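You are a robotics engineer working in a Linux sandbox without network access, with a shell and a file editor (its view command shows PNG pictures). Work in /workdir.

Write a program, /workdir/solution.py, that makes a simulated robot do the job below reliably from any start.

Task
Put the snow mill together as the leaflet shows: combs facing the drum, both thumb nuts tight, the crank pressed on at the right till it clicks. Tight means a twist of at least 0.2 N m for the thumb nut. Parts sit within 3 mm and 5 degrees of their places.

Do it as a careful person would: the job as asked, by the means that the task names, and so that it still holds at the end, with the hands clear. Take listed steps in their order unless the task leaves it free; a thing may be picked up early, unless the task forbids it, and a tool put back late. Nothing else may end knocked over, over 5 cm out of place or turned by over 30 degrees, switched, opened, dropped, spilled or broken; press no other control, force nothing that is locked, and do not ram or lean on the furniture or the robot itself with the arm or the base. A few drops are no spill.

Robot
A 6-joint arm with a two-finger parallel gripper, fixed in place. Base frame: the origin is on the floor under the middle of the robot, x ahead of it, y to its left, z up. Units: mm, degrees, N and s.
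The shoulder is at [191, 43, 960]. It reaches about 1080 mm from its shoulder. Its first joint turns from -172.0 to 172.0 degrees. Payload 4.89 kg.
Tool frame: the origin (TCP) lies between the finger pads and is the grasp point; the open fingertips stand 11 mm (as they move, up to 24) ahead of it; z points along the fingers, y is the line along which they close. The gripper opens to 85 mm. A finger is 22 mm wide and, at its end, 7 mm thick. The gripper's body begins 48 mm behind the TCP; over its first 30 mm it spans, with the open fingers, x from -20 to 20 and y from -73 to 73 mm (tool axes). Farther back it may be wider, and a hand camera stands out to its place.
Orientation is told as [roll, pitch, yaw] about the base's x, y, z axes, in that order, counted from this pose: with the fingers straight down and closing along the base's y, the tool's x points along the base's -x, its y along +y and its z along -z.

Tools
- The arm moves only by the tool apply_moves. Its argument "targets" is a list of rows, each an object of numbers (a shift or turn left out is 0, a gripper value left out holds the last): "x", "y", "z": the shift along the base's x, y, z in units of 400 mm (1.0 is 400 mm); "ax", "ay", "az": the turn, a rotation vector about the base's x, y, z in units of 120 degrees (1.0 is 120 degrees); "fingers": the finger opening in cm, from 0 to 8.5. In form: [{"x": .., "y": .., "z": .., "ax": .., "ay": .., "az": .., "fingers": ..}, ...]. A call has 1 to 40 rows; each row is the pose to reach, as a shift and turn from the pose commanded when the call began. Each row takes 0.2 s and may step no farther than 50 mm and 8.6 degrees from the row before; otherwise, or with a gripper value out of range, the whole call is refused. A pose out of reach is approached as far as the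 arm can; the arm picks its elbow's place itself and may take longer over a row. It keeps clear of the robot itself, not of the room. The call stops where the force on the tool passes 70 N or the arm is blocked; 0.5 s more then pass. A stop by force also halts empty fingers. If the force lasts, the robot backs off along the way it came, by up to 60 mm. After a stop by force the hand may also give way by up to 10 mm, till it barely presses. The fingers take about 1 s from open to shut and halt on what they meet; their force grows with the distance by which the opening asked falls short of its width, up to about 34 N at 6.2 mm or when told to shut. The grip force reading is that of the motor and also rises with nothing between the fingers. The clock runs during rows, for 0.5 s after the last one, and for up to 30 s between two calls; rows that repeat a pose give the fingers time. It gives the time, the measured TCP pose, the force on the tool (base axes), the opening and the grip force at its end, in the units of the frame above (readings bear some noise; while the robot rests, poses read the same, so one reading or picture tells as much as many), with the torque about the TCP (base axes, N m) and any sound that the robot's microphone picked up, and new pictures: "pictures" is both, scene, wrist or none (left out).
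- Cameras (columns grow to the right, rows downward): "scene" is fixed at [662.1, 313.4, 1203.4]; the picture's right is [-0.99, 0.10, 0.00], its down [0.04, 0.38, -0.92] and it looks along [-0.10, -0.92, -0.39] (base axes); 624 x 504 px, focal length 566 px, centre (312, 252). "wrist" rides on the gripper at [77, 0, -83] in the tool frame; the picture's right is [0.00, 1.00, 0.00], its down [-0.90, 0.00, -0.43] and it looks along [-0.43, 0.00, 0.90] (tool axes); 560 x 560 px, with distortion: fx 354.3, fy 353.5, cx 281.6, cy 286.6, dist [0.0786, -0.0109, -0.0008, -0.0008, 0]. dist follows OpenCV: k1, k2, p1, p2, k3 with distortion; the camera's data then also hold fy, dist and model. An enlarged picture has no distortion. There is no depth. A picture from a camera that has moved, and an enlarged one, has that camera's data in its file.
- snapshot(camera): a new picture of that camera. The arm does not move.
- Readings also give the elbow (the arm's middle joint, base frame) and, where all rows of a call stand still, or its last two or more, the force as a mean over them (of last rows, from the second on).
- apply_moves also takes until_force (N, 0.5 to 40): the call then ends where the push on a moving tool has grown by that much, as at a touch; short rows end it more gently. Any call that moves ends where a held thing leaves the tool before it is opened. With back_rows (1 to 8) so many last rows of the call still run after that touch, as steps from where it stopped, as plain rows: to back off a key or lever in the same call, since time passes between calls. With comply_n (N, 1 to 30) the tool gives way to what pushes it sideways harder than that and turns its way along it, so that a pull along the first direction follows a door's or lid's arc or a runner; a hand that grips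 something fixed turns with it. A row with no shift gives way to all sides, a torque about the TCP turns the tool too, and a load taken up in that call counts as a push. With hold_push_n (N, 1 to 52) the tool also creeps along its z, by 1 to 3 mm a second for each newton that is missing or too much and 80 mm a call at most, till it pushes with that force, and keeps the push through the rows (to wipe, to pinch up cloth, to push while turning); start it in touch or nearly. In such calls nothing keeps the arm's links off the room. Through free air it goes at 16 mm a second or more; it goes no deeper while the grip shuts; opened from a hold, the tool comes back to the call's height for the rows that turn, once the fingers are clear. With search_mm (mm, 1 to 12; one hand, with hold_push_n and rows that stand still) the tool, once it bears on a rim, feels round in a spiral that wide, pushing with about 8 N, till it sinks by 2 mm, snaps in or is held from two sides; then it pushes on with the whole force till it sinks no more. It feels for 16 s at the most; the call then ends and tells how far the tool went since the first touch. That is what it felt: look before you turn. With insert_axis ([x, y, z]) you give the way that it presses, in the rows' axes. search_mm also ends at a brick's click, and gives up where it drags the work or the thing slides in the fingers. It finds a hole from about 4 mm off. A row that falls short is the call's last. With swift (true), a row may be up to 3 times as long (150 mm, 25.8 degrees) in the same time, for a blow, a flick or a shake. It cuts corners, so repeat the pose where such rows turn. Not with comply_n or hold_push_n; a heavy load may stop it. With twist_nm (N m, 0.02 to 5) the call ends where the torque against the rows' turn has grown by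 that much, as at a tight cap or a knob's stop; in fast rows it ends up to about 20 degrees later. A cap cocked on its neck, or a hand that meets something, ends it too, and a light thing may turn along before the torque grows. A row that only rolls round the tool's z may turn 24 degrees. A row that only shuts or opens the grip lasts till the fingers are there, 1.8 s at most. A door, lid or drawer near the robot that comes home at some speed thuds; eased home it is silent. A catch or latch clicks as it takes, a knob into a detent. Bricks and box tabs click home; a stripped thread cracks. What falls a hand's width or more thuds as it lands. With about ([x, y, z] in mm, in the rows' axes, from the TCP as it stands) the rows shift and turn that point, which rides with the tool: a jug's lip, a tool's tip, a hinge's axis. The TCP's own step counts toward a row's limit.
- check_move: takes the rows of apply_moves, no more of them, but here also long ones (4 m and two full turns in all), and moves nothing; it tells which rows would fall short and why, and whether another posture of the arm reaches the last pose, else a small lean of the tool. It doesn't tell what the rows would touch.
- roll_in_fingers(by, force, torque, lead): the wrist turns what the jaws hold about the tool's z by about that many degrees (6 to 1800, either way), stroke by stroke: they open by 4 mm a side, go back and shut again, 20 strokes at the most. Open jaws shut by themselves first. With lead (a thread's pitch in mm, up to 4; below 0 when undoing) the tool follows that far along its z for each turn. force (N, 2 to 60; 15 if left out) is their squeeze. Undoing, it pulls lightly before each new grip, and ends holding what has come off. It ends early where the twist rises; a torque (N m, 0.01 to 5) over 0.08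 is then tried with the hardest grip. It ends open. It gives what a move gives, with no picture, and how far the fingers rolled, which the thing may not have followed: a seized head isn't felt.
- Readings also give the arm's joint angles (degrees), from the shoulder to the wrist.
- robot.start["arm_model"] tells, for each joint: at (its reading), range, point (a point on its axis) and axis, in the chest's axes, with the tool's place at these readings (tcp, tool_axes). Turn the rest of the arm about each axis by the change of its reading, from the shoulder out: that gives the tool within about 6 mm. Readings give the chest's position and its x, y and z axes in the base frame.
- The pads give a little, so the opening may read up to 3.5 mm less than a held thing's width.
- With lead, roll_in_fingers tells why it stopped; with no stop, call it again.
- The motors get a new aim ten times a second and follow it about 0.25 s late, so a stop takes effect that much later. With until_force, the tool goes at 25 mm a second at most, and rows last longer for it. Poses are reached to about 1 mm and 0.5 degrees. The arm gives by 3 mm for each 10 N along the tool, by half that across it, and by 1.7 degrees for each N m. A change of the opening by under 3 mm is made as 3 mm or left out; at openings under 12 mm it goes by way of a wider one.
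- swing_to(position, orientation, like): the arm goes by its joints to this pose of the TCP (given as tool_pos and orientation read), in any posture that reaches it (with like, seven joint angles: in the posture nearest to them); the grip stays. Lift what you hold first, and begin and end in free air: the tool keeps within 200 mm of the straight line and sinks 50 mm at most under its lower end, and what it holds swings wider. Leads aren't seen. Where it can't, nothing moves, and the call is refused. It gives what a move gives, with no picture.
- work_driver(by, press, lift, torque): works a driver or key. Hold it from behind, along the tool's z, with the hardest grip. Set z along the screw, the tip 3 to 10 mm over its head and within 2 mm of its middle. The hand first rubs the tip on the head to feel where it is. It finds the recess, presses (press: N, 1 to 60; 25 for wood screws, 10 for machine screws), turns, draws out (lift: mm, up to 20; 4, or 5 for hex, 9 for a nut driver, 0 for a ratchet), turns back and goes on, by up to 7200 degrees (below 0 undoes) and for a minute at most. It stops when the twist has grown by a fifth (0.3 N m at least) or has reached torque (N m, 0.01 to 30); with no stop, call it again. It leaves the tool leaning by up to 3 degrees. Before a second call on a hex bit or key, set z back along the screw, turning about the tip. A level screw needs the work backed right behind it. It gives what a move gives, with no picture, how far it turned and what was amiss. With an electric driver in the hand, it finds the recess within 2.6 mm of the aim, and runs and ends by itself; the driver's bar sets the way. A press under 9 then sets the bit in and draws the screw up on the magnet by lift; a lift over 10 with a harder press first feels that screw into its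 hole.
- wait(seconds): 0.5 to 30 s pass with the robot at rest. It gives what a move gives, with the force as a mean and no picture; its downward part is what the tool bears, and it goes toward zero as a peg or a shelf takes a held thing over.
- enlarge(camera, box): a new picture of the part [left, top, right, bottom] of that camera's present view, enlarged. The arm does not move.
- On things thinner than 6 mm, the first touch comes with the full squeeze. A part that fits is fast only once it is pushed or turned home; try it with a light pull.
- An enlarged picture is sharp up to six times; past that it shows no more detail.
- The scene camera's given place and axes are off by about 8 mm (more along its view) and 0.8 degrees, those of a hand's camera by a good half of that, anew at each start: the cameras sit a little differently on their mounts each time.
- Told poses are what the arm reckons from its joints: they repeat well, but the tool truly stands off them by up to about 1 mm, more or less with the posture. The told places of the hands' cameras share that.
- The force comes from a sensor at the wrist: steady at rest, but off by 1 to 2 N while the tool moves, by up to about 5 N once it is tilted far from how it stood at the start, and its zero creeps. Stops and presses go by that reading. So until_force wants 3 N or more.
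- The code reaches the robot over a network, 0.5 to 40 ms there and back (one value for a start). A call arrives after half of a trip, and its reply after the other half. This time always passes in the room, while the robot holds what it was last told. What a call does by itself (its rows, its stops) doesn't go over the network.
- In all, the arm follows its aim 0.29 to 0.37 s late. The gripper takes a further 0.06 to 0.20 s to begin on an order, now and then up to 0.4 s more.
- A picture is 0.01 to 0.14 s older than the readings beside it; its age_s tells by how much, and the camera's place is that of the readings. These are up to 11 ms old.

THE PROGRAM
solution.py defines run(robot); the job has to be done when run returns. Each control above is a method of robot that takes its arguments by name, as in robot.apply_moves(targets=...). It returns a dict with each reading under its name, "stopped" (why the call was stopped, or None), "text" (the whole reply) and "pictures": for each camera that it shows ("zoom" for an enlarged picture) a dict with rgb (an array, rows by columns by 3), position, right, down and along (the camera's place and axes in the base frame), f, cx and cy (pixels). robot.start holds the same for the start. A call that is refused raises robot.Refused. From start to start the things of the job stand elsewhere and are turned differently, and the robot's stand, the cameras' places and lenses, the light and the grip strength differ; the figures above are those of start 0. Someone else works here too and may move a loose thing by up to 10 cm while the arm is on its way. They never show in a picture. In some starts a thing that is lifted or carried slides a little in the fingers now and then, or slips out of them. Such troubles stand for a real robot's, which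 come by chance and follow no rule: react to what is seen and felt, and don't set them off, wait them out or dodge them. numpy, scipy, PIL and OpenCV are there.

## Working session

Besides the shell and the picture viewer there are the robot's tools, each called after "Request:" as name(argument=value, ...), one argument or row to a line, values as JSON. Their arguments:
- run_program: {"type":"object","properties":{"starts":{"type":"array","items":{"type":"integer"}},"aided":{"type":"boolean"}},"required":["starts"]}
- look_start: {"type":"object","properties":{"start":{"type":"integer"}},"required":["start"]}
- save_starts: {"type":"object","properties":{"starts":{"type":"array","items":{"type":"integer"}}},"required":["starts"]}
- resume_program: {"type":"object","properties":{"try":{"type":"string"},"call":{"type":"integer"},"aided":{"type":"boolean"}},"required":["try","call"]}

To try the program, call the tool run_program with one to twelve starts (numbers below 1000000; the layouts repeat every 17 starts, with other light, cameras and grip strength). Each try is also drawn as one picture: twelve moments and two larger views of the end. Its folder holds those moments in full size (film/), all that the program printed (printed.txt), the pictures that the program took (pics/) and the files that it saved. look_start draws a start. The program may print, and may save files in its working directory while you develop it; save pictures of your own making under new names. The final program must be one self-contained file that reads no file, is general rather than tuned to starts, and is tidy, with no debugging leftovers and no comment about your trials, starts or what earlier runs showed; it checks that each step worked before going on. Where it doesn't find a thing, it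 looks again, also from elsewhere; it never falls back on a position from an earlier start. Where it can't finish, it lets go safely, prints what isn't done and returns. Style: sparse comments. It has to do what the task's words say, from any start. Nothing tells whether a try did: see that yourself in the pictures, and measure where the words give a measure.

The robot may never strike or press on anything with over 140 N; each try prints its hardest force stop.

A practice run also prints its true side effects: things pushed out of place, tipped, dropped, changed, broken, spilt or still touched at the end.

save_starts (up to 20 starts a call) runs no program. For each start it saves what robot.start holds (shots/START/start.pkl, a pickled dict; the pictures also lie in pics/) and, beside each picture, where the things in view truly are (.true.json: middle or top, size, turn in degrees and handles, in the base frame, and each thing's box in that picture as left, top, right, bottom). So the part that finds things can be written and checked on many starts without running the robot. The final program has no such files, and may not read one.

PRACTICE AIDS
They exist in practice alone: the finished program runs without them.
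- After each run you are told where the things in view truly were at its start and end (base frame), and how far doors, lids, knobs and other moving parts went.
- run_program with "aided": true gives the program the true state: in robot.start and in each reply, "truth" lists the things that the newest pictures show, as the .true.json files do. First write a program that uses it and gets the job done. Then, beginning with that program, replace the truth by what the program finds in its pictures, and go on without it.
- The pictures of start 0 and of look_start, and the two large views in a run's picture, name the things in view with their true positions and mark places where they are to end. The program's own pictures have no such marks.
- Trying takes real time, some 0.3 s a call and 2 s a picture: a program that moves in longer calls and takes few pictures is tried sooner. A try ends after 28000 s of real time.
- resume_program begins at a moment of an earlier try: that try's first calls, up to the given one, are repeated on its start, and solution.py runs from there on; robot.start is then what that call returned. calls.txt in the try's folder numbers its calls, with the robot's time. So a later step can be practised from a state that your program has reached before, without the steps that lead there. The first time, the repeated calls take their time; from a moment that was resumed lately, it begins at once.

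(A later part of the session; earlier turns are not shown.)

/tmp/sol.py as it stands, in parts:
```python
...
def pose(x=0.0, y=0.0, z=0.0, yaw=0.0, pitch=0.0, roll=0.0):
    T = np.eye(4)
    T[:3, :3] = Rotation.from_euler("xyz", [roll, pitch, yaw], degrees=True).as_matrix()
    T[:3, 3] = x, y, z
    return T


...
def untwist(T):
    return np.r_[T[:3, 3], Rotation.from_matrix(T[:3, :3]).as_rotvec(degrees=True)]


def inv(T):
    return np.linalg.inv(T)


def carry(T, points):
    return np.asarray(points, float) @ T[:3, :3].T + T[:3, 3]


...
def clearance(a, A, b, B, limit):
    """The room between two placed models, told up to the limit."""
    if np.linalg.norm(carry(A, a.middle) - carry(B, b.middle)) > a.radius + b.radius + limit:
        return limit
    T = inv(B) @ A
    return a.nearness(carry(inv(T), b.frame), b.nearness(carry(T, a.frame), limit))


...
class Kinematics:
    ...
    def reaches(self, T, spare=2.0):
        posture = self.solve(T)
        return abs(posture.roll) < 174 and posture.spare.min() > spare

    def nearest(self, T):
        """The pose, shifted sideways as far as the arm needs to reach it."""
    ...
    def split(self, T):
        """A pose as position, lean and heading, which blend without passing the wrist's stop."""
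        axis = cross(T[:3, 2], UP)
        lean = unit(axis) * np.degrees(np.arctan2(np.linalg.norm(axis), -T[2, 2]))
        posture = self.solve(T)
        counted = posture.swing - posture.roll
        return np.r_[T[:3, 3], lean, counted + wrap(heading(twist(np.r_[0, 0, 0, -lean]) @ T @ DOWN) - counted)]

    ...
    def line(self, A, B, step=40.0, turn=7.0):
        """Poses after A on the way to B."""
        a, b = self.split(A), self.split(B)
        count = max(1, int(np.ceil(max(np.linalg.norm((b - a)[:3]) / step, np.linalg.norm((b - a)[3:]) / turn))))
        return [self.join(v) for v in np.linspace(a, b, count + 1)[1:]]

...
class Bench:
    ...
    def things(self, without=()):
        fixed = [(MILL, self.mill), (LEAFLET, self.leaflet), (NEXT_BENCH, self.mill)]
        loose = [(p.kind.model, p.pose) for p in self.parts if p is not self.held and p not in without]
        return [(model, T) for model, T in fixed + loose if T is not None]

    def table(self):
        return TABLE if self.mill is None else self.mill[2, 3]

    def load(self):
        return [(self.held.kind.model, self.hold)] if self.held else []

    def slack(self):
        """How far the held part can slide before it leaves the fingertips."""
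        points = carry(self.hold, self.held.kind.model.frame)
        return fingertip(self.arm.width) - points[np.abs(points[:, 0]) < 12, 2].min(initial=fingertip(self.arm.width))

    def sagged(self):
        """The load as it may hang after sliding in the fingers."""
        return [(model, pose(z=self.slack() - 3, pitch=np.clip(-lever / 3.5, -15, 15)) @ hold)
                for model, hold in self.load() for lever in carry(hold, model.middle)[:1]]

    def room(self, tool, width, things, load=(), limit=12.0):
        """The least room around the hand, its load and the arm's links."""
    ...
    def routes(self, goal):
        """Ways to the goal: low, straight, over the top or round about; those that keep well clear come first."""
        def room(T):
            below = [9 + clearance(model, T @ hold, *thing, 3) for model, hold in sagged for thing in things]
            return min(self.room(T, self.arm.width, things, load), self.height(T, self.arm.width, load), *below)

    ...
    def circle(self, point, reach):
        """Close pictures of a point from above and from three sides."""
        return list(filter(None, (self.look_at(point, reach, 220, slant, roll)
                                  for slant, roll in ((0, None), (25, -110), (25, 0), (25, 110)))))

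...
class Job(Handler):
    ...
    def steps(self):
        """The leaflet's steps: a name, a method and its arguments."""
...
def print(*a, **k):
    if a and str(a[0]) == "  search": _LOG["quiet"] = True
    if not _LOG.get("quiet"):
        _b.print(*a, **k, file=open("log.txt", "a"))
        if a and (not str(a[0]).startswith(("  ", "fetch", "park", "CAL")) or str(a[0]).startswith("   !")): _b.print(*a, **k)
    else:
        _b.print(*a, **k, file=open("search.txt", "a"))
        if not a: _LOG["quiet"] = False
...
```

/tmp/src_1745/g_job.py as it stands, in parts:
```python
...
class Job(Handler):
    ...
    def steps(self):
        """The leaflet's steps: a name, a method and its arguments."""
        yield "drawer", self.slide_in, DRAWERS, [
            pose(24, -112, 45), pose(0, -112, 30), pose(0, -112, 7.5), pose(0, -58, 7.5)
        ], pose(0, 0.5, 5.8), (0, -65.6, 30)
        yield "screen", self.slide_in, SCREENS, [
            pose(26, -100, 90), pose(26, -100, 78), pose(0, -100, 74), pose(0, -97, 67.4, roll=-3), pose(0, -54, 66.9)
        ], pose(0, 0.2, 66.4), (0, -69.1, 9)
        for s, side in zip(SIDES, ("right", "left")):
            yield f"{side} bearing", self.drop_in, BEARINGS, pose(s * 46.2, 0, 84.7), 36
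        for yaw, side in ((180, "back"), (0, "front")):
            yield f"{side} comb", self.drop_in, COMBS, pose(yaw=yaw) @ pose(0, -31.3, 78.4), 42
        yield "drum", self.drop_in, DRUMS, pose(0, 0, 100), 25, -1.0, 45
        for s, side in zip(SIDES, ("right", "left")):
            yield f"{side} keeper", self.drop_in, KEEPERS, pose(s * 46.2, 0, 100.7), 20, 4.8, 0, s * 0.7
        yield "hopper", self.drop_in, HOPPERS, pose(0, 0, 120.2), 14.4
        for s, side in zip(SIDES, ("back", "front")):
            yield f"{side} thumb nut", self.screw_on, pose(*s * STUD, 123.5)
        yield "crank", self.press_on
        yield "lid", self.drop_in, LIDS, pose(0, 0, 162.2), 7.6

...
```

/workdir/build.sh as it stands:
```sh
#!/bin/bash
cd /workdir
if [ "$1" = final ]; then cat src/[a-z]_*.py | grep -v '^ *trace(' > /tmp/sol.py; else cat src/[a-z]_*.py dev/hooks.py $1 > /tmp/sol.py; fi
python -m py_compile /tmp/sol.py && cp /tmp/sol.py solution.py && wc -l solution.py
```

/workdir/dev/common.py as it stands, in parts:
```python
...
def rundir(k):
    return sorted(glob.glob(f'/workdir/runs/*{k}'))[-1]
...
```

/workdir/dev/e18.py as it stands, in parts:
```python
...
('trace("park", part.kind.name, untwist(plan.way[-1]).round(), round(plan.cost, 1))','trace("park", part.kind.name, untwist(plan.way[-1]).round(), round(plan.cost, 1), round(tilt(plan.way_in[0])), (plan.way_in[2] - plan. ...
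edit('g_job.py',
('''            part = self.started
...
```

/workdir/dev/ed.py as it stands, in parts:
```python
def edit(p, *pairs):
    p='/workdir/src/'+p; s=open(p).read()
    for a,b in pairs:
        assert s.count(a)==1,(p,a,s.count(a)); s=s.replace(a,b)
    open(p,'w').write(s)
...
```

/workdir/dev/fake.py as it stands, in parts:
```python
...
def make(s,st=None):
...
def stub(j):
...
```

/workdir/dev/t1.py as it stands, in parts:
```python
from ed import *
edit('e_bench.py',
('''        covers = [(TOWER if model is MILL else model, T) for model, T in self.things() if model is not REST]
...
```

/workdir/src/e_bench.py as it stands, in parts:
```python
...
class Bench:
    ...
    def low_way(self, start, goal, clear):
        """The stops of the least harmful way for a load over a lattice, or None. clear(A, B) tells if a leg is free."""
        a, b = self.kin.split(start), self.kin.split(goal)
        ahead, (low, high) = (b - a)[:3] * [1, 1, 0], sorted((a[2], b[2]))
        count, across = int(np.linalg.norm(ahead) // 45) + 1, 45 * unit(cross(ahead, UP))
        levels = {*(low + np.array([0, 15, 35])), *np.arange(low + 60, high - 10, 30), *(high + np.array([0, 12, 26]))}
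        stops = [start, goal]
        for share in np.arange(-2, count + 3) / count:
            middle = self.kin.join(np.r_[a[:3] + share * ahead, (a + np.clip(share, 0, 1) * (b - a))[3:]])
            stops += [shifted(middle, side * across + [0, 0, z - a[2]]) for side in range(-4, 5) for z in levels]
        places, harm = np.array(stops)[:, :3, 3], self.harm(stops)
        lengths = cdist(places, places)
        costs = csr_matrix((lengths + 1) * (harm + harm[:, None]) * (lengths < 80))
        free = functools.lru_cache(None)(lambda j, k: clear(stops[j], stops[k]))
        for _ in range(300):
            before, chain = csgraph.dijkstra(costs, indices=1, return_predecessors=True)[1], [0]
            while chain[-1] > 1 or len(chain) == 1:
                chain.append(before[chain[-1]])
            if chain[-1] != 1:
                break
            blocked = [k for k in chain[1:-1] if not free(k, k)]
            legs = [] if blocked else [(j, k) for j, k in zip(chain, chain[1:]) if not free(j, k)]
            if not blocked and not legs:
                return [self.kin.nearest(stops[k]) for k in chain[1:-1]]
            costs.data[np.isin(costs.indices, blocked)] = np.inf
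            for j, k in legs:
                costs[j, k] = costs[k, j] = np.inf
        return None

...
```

```bash
cd /workdir/dev; cat > u7.py <<'E'
from fake import *
run=sys.argv[1]
st=pickle.load(open(rundir(run)+'/log.pkl','rb'))['states'][0]; s=int(run.split('start')[1])
j=stub(make(s,st)); tr=j.travel
j.offset=lambda *a,**k: np.eye(4)
def travel(goal):
    if j.held:
        print('held',j.held.kind.name,'slack',j.slack(),'start',untwist(inv(j.mill)@j.arm.tool@j.hold),'goal',untwist(inv(j.mill)@goal@j.hold))
        (m,h),=j.sagged()
        print('sag hold', untwist(inv(j.hold)@h))
        for nm,T in (('start',j.arm.tool),('goal',goal)):
            print(nm,'room',j.room(T,j.arm.width,j.things(),j.load()),[round(clearance(m,T@h,*th,30),1) for th in j.things()],'low',carry(T@h,m.corners)[:,2].min()-j.table())
        lw=j.low_way
        def lw2(*a):
            r=lw(*a); print('low_way',None if r is None else [carry(inv(j.mill)@T@j.hold,[0,0,0]).round() for T in r]); return r
        j.low_way=lw2
        path=next(j.routes(goal))
        print([carry(inv(j.mill)@T@j.hold,[0,0,0]).round() for T in path])
        raise SystemExit
    tr(goal)
j.travel=travel
for name,step,*args in j.steps(): j.started=None; step(*args)
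E
./py u7.py 048_start117; ./py u7.py 048_start131
```

```text
park thumb nut [-140.   60.    0.    0.    0.    0.] 1.3 4 [ 0.  0. 18.] 27.2
  grip thumb nut 27.2 27.2 [0. 0. 0.]
held thumb nut slack 8.83182678753412 start [  13.   -130.88   42.23    0.01    0.     21.78] goal [-140.   60.   42.   -0.    0.    0.]
sag hold [ 0.41 -0.24 -5.81 -0.05 -0.09 -0.  ]
start room 12.0 [30, 30, 30, 30, 30, 30, 30, 30, 30, 30, 30, 30, 30, 30, 30, 30, 30] low 36.46251937802924
goal room 12.0 [30, 30, 30, 30, 30, 30, 30, 30, 30, 30, 30, 30, 30, 30, 30, 30, 30] low 36.308089650343845
low_way [array([  38., -163.,   54.]), array([ -22., -159.,   68.]), array([ -83., -155.,   68.]), array([-108., -123.,   54.]), array([-134.,  -92.,   42.]), array([-159.,  -60.,   42.]), array([-150.,    0.,   42.])]
[array([  26., -147.,   48.]), array([  38., -163.,   54.]), array([  14., -161.,   60.]), array([ -10., -160.,   65.]), array([ -22., -159.,   68.]), array([ -46., -157.,   68.]), array([ -71., -156.,   68.]), array([ -83., -155.,   68.]), array([ -96., -139.,   61.]), array([-108., -123.,   54.]), array([-121., -108.,   48.]), array([-134.,  -92.,   42.]), array([-147.,  -76.,   42.]), array([-159.,  -60.,   42.]), array([-155.,  -36.,   42.]), array([-152.,  -12.,   42.]), array([-150.,    0.,   42.]), array([-146.,   24.,   42.]), array([-142.,   48.,   42.]), array([-140.,   60.,   42.])]
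park thumb nut [-160. -160.    0.    0.    0.    0.] 0.1 0 [ 0.  0. 18.] 27.2
  grip thumb nut 27.2 27.2 [0. 0. 0.]
held thumb nut slack 8.0 start [ -24.3  -138.91   42.41   -0.      0.    -28.23] goal [-160. -160.   42.    0.   -0.   -0.]
sag hold [-0.  0. -5.  0.  0.  0.]
start room 7.88395579726555 [30, 30, 30, 30, 30, 30, 30, 30, 30, 30, 30, 30, 30, 30, 30, 30, 30] low 37.406614242361684
goal room 12.0 [30, 30, 30, 30, 30, 30, 30, 30, 30, 30, 30, 30, 30, 30, 30, 30, 30] low 37.22191627690131
low_way [array([ -58., -144.,   42.]), array([-126., -155.,   42.])]
[array([ -47., -142.,   42.]), array([ -58., -144.,   42.]), array([ -81., -148.,   42.]), array([-103., -151.,   42.]), array([-126., -155.,   42.]), array([-149., -158.,   42.]), array([-160., -160.,   42.])]
```

```bash
cd /workdir/dev; sed -i "s/    if j.held:/    if j.held and j.held.kind.name==sys.argv[2]:/" u7.py; ./py u7.py 048_start117 drawer | tail -8; ./py u7.py 048_start131 drawer | tail -8; ./py u7.py 048_start133 drawer | tail -8
```

```text
fetch drawer 1.4 0 28
  grip drawer 12 12 [0. 0. 0.]
held drawer slack 23.799999999999997 start [-292.53   68.5    41.98   -0.01   -0.01  102.85] goal [  24. -112.   45.   -0.    0.   -0.]
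sag hold [  0.   -12.28 -33.07 -13.63  -0.     0.  ]
start room 12.0 [30, 30, 30, 30, 30, 30, 30, 30, 30, 30, 30, 30, 30, 30, 30, 30, 30] low -1.1347909477559597
goal room 5.899999999999942 [np.float64(-2.9), 30, 30, 30, 30, 30, 30, 30, 30, np.float64(4.8), 30, 30, 30, 30, 30, 30, np.float64(22.0)] low 1.5228431401407079
low_way None
[array([-293.,   68.,   68.]), array([-293.,   68.,   93.]), array([-291.,   68.,  119.]), array([-285.,   66.,  145.]), array([-279.,   64.,  171.]), array([-272.,   61.,  196.]), array([-262.,   58.,  222.]), array([-258.,   56.,  235.]), array([-256.,   41.,  235.]), array([-254.,   27.,  235.]), array([-249.,   13.,  235.]), array([-232.,   -3.,  235.]), array([-213.,  -18.,  235.]), array([-194.,  -31.,  235.]), array([-174.,  -43.,  235.]), array([-155.,  -53.,  235.]), array([-135.,  -62.,  235.]), array([-115.,  -69.,  235.]), array([-96., -74., 235.]), array([-78., -78., 235.]), array([-62., -80., 235.]), array([-46., -81., 235.]), array([-32., -82., 235.]), array([-20., -82., 235.]), array([ -9., -82., 235.]), array([  0., -82., 235.]), array([  7., -82., 235.]), array([ 13., -82., 235.]), array([ 17., -84., 235.]), array([ 20., -87., 235.]), array([ 22., -91., 235.]), array([ 23., -96., 235.]), array([  24., -103.,  235.]), array([  24., -112.,  235.]), array([  24., -112.,  210.]), array([  24., -112.,  184.]), array([  24., -112.,  159.]), array([  24., -112.,  134.]), array([  24., -112.,  108.]), array([  24., -112.,   83.]), array([  24., -112.,   58.]), array([  24., -112.,   45.])]
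fetch drawer 3.5 0 28
  grip drawer 12 12 [0. 0. 0.]
held drawer slack 23.799999999999997 start [-270.17   96.35   42.04   -0.01    0.      0.46] goal [  24. -112.   45.    0.   -0.   -0.]
sag hold [  0.   -12.28 -33.07 -13.63  -0.     0.  ]
start room 12.0 [30, 30, 30, 30, 30, np.float64(22.4), 30, 30, 30, 30, 30, 30, 30, 30, 30, 30, 30] low -0.996314322984972
goal room 5.9000000000001265 [np.float64(-2.9), 30, 30, 30, 30, 30, 30, 30, np.float64(27.5), 30, 30, 30, 30, 30, 30, 30, 30] low 1.4310764978730504
low_way None
[array([-269.,   92.,   68.]), array([-267.,   88.,   93.]), array([-266.,   82.,  119.]), array([-264.,   77.,  145.]), array([-262.,   70.,  170.]), array([-259.,   61.,  196.]), array([-256.,   53.,  222.]), array([-255.,   48.,  234.]), array([-239.,   49.,  234.]), array([-224.,   48.,  234.]), array([-210.,   46.,  235.]), array([-196.,   42.,  235.]), array([-183.,   38.,  235.]), array([-172.,   31.,  235.]), array([-160.,   20.,  235.]), array([-149.,    5.,  235.]), array([-140.,  -11.,  235.]), array([-133.,  -26.,  235.]), array([-127.,  -42.,  235.]), array([-123.,  -57.,  235.]), array([-120.,  -71.,  235.]), array([-119.,  -84.,  235.]), array([-119.,  -95.,  235.]), array([-119., -106.,  235.]), array([-121., -114.,  235.]), array([-122., -121.,  235.]), array([-124., -127.,  235.]), array([-126., -130.,  235.]), array([-127., -132.,  235.]), array([-127., -133.,  235.]), array([-127., -132.,  235.]), array([-125., -130.,  235.]), array([-122., -127.,  235.]), array([-117., -123.,  235.]), array([-110., -119.,  235.]), array([-102., -115.,  235.]), array([ -92., -111.,  235.]), array([ -80., -107.,  235.]), array([ -67., -105.,  235.]), array([ -53., -103.,  235.]), array([ -37., -102.,  235.]), array([ -20., -103.,  235.]), array([  -3.,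 -105.,  235.]), array([  15., -109.,  235.]), array([  24., -112.,  235.]), array([  24., -112.,  210.]), array([  24., -112.,  184.]), array([  24., -112.,  159.]), array([  24., -112.,  134.]), array([  24., -112.,  108.]), array([  24., -112.,   83.]), array([  24., -112.,   58.]), array([  24., -112.,   45.])]
fetch drawer 1.2 0 28
  grip drawer 12 12 [0. 0. 0.]
held drawer slack 23.799999999999883 start [-262.41   69.12   42.78   -0.02    0.03  175.15] goal [  24. -112.   45.    0.    0.   -0.]
sag hold [  0.   -12.28 -33.07 -13.63  -0.     0.  ]
start room 12.0 [30, 30, 30, 30, 30, 30, 30, 30, 30, 30, 30, 30, 30, 30, 30, 30, 30] low -0.6137044360128812
goal room 5.899999999999999 [np.float64(-2.9), 30, 30, 30, 30, 30, 30, 30, 30, 30, np.float64(-1.3), 30, 30, 30, 30, 30, 30] low 1.6153618233986435
low_way None
[array([-262.,   69.,   68.]), array([-262.,   69.,   94.]), array([-262.,   69.,  120.]), array([-262.,   69.,  145.]), array([-262.,   69.,  171.]), array([-262.,   69.,  197.]), array([-262.,   65.,  222.]), array([-261.,   60.,  235.]), array([-256.,   54.,  235.]), array([-250.,   41.,  235.]), array([-243.,   29.,  235.]), array([-235.,   19.,  235.]), array([-226.,   10.,  235.]), array([-215.,    2.,  235.]), array([-203.,   -6.,  235.]), array([-190.,  -13.,  235.]), array([-174.,  -19.,  235.]), array([-157.,  -26.,  235.]), array([-139.,  -33.,  235.]), array([-119.,  -41.,  235.]), array([-97., -49., 235.]), array([-75., -59., 235.]), array([-51., -70., 235.]), array([-26., -83., 235.]), array([ -1., -97., 235.]), array([  24., -112.,  235.]), array([  24., -112.,  210.]), array([  24., -112.,  184.]), array([  24., -112.,  159.]), array([  24., -112.,  134.]), array([  24., -112.,  108.]), array([  24., -112.,   83.]), array([  24., -112.,   58.]),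 array([  24., -112.,   45.])]
```

```bash
cd /workdir/dev; cat > /tmp/e.py <<'E'
from ed import edit
edit('g_job.py',("pose(24, -112, 45), pose(0, -112, 30),","pose(31, -119, 66), pose(24, -112, 45), pose(0, -112, 30),"))
E
./py /tmp/e.py; ls ../runs | tail -40 | tr '\n' ' '; time ./py u6.py 048_start117 048_start131 048_start133 048_start134 048_start135 048_start118 048_start128 048_start151
```

```text
042_start220 043_start220 044_start234 045_start102 045_start103 045_start104 045_start105 045_start106 045_start107 045_start108 045_start109 045_start110 045_start111 045_start112 045_start113 046_start102 047_start114 047_start115 047_start116 047_start117 047_start118 047_start119 047_start120 047_start121 047_start122 047_start123 047_start124 047_start125 048_start115 048_start117 048_start118 048_start128 048_start131 048_start132 048_start133 048_start134 048_start135 048_start149 048_start151 048_start152 start117 dra 653/196/12 scr 337/102/5 hop 286/169/6 cra 175/89/12 lid 380/190/8 | len 6112 t 11 63 
start131 dra 692/196/12 scr 378/90/5 hop 275/169/6 cra 209/89/12 lid 524/190/3 | len 5647 t 9 34 
start133 dra 627/92/3 scr 383/102/4 hop 277/169/5 cra 174/89/12 lid 495/190/4 | len 6202 t 9 26 
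start134 dra 653/196/12 scr 337/102/5 hop 286/168/6 cra 175/89/12 lid 380/190/8 | len 5416 t 11 62 
start135 dra 570/196/12 scr 362/102/4 hop 307/168/5 cra 186/89/12 lid 440/190/8 | len 6058 t 9 48 
start118 dra 570/196/12 scr 362/102/4 hop 302/168/5 cra 186/89/12 lid 440/190/8 | len 6082 t 10 49 
start128 dra 462/92/4 scr 278/90/6 hop 287/169/6 cra 234/89/12 lid 380/190/7 | len 5094 t 10 53 
start151 dra 653/196/12 scr 337/102/5 hop 286/168/6 cra 175/89/12 lid 381/190/8 | len 6031 t 12 63 
real	3m43.065s
user	6m35.682s
sys	0m0.291s
```

```bash
cd /workdir/dev; ./py u7.py 048_start117 drawer | tail -6 | cut -c1-600; ./py u7.py 048_start131 drawer | tail -6| cut -c1-600; mkdir -p /tmp/old && cat > /tmp/cmp.sh <<'E'
cd /workdir; cp -r src /tmp/src_now; cp /tmp/src_1745/* src/; cd dev; ./py u7.py 048_start117 drawer 2>&1| tail -2 | cut -c1-300;  cd ..; cp /tmp/src_now/* src/; rm -r /tmp/src_now
E
```

```text
held drawer slack 23.799999999999997 start [-292.53   68.5    41.98   -0.01   -0.01  102.85] goal [  31. -119.   66.   -0.    0.   -0.]
sag hold [  0.   -12.28 -33.07 -13.63  -0.     0.  ]
start room 12.0 [30, 30, 30, 30, 30, 30, 30, 30, 30, 30, 30, 30, 30, 30, 30, 30, 30] low -1.1347909477559597
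goal room 12.0 [np.float64(14.3), 30, 30, 30, 30, 30, 30, 30, 30, np.float64(1.2), 30, 30, 30, 30, 30, 30, np.float64(19.5)] low 22.518041388715233
low_way None
[array([-293.,   68.,   68.]), array([-293.,   68.,   93.]), array([-291.,   68.,  119.]), array([-285.,   66.,  145.]), array([-279.,   64.,  170.]), array([-272.,   61.,  196.]), array([-270.,   46.,  196.]), array([-265.,   30.,  196.]), array([-248.,   13.,  196.]), array([-231.,   -4.,  196.]), array([-212.,  -19.,  196.]), array([-193.,  -33.,  196.]), array([-173.,  -45.,  196.]), array([-152.,  -56.,  196.]), array([-132.,  -64.,  196.]), array([-112.,  -71.,  196.]), array([-93., -77., 196.]), array([-75., -81., 196.]), array([-58., -84., 196.]), array([-42., -85., 196.]), array([-28.
held drawer slack 23.799999999999997 start [-270.17   96.35   42.04   -0.01    0.      0.46] goal [  31. -119.   66.    0.   -0.   -0.]
sag hold [  0.   -12.28 -33.07 -13.63  -0.     0.  ]
start room 12.0 [30, 30, 30, 30, 30, np.float64(22.4), 30, 30, 30, 30, 30, 30, 30, 30, 30, 30, 30] low -0.996314322984972
goal room 12.0 [np.float64(14.3), 30, 30, 30, 30, 30, 30, 30, np.float64(23.7), 30, 30, 30, 30, 30, 30, 30, 30] low 22.41761132619979
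low_way None
[array([-269.,   92.,   68.]), array([-267.,   88.,   93.]), array([-266.,   83.,  119.]), array([-264.,   77.,  144.]), array([-262.,   70.,  170.]), array([-259.,   62.,  195.]), array([-244.,   63.,  195.]), array([-229.,   63.,  195.]), array([-214.,   60.,  195.]), array([-200.,   56.,  195.]), array([-185.,   47.,  196.]), array([-171.,   33.,  196.]), array([-159.,   19.,  196.]), array([-148.,    3.,  196.]), array([-138.,  -13.,  196.]), array([-131.,  -28.,  196.]), array([-125.,  -44.,  196.]), array([-120.,  -59.,  196.]), array([-118.,  -73.,  196.]), array([-116.,  -86.,  196.]),
```

```bash
cd /workdir/dev; cat > u8.py <<'E'
from fake import *
import matplotlib; matplotlib.use('Agg'); import matplotlib.pyplot as plt
run=sys.argv[1]
st=pickle.load(open(rundir(run)+'/log.pkl','rb'))['states'][0]; s=int(run.split('start')[1])
j=stub(make(s,st)); tr=j.travel
j.offset=lambda *a,**k: np.eye(4)
def travel(goal):
    if j.held and j.held.kind.name==sys.argv[2]:
        lw=j.low_way
        def lw2(a,b,clear):
            rec=[]
            def c2(A,B):
                r=clear(A,B); rec.append((A,B,r)); return r
            r=lw(a,b,c2); print('low_way',len(rec),None if r is None else [carry(inv(j.mill)@T@j.hold,[0,0,0]).round() for T in r])
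            fig,ax=plt.subplots(figsize=(12,9))
            for m,T in j.things():
                for so in m.solids:
                    P=carry(inv(j.mill)@T,so.corners)[:,:2]; h=cv2.convexHull(np.float32(P))[:,0]; ax.fill(h[:,0],h[:,1],alpha=.25,color='k')
            for A,B,ok in rec:
                p,q=(carry(inv(j.mill)@X@j.hold,[0,0,0]) for X in (A,B)); o=(p[2]-42)/4; o2=(q[2]-42)/4
                if A is B: ax.plot(p[0]+o,p[1],'o',color='g' if ok else ('r' if j.kin.reaches(j.kin.nearest(A),0) else 'm'),ms=4)
                else: ax.plot([p[0]+o,q[0]+o2],[p[1],q[1]],color='g' if ok else 'r',lw=.7)
            for X in (a,b): ax.plot(*carry(inv(j.mill)@X@j.hold,[0,0,0])[:2],'b*',ms=14)
            ax.set_aspect(1); ax.set_xlim(-520,300); ax.set_ylim(-400,260); plt.savefig('../v/t.png',dpi=80,bbox_inches='tight')
            raise SystemExit
        j.low_way=lw2
        path=next(j.routes(goal))
    tr(goal)
j.travel=travel
for name,step,*args in j.steps(): j.started=None; step(*args)
E
./py u8.py 048_start131 drawer | tail -2
```

```text
Traceback (most recent call last):
  File "/workdir/dev/u8.py", line 2, in <module>
    import matplotlib; matplotlib.use('Agg'); import matplotlib.pyplot as plt
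    ^^^^^^^^^^^^^^^^^
ModuleNotFoundError: No module named 'matplotlib'
```

```bash
cd /workdir/dev; cat > u8.py <<'E'
from fake import *
run=sys.argv[1]
st=pickle.load(open(rundir(run)+'/log.pkl','rb'))['states'][0]; s=int(run.split('start')[1])
j=stub(make(s,st)); tr=j.travel
j.offset=lambda *a,**k: np.eye(4)
def travel(goal):
    if j.held and j.held.kind.name==sys.argv[2]:
        lw=j.low_way
        def lw2(a,b,clear):
            rec=[]
            def c2(A,B):
                r=clear(A,B); rec.append((A,B,r)); return r
            r=lw(a,b,c2); print('low_way',len(rec),None if r is None else [carry(inv(j.mill)@T@j.hold,[0,0,0]).round() for T in r])
            im=np.full((900,1200,3),255,np.uint8); px=lambda x,y:(int((x+520)*1.45),int((240-y)*1.45))
            for m,T in j.things():
                for so in m.solids:
                    P=carry(inv(j.mill)@T,so.corners)[:,:2]; h=cv2.convexHull(np.int32([px(*p) for p in P])); cv2.fillConvexPoly(im,h,(200,200,200))
            for A,B,ok in rec:
                p,q=(carry(inv(j.mill)@X@j.hold,[0,0,0]) for X in (A,B)); o=(p[2]-42)/3; o2=(q[2]-42)/3
                if A is B: cv2.circle(im,px(p[0]+o,p[1]),3,(0,160,0) if ok else ((0,0,255) if j.kin.reaches(j.kin.nearest(A),0) else (255,0,255)),-1)
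                else: cv2.line(im,px(p[0]+o,p[1]),px(q[0]+o2,q[1]),(0,160,0) if ok else (0,0,255))
            for X in (a,b): cv2.circle(im,px(*carry(inv(j.mill)@X@j.hold,[0,0,0])[:2]),7,(255,0,0),2)
            cv2.imwrite('../v/t.png',im)
            raise SystemExit
        j.low_way=lw2
        path=next(j.routes(goal))
    tr(goal)
j.travel=travel
for name,step,*args in j.steps(): j.started=None; step(*args)
E
./py u8.py 048_start131 drawer | tail -2
```

```text
  grip drawer 12 12 [0. 0. 0.]
low_way 305 None
```

View /workdir/v/t.png

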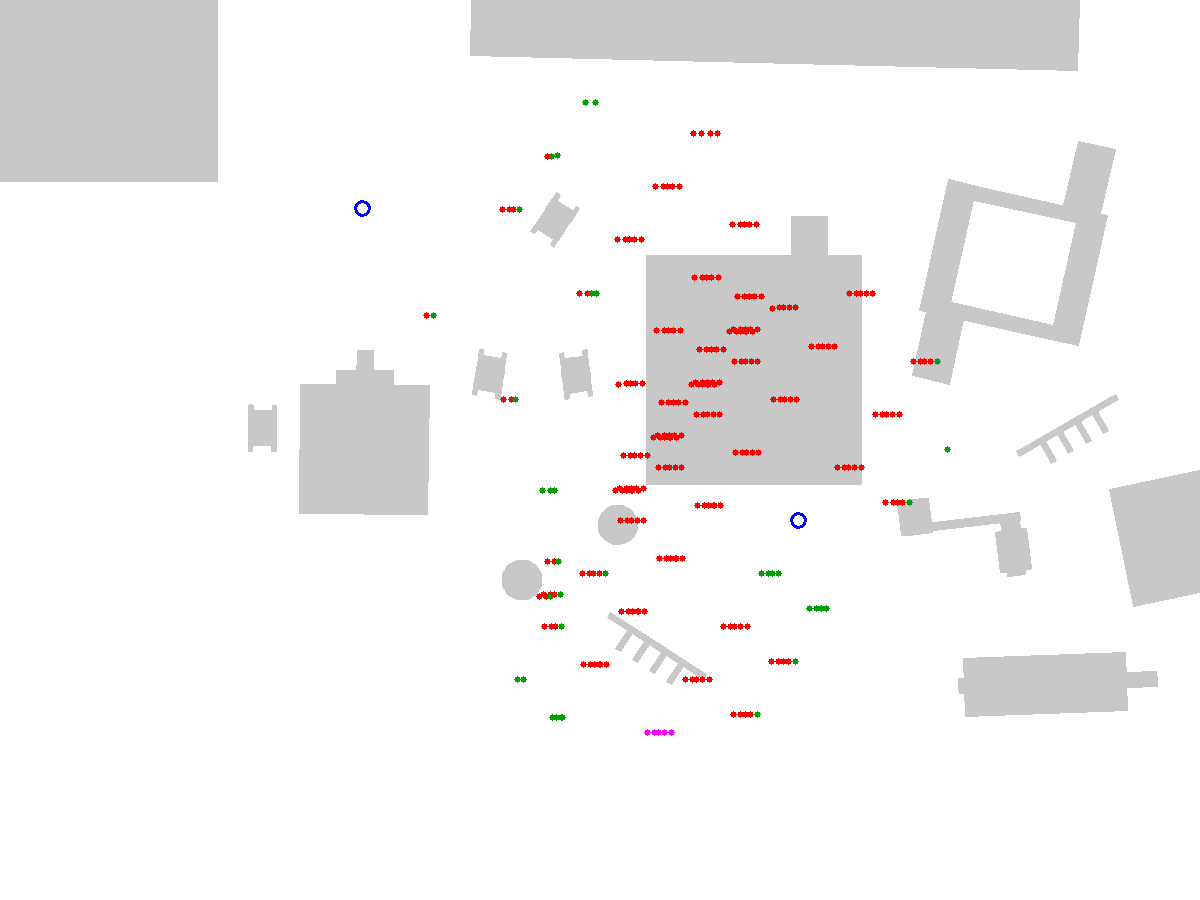

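```bash
cd /workdir/dev; cat > /tmp/e.py <<'E'
from ed import edit
edit('e_bench.py',("""        levels = {*(low + np.array([0, 15, 35])), *np.arange(low + 60, high - 10, 30), *(high + np.array([0, 12, 26]))}
""","""        levels = {low, low + 15, low + 35, *np.arange(low + 60, high - 10, 30), *(high + np.array([0, 12, 26, 46]))}
"""))
E
./py /tmp/e.py; time ./py u6.py 048_start117 048_start131 048_start133  048_start135  048_start128 048_start152 048_start149 045_start102
```

```text
start117 dra 586/112/5 scr 337/102/5 hop 286/169/6 cra 175/89/12 lid 380/190/8 | len 6024 t 11 59 
start131 dra 570/112/5 scr 378/90/5 hop 275/169/6 cra 209/89/12 lid 524/190/3 | len 5526 t 9 33 
start133 dra 585/112/4 scr 383/102/4 hop 277/169/5 cra 174/89/12 lid 495/190/4 | len 6161 t 8 24 
start135 dra 565/112/6 scr 362/102/4 hop 307/168/5 cra 186/89/12 lid 440/190/8 | len 6053 t 9 47 
start128 dra 467/112/4 scr 278/90/6 hop 287/169/6 cra 234/89/12 lid 380/190/7 | len 5036 t 10 49 
start152 dra 565/112/6 scr 362/102/4 hop 307/169/5 cra 186/89/12 lid 440/190/8 | len 6083 t 9 47 
start149 dra 549/111/4 scr 331/101/5 | len 2234 t 3 9 front combAttributeError("type object 'R' has no attribute 'enlarge'")
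start102 dra 673/112/4 scr 333/102/5 hop 271/168/3 cra 170/89/12 lid 463/190/4 | len 5726 t 9 55 
real	2m52.571s
user	5m21.024s
sys	0m0.391s
```

```bash
cd /workdir; ./build.sh
```

```text
2133 solution.py
```

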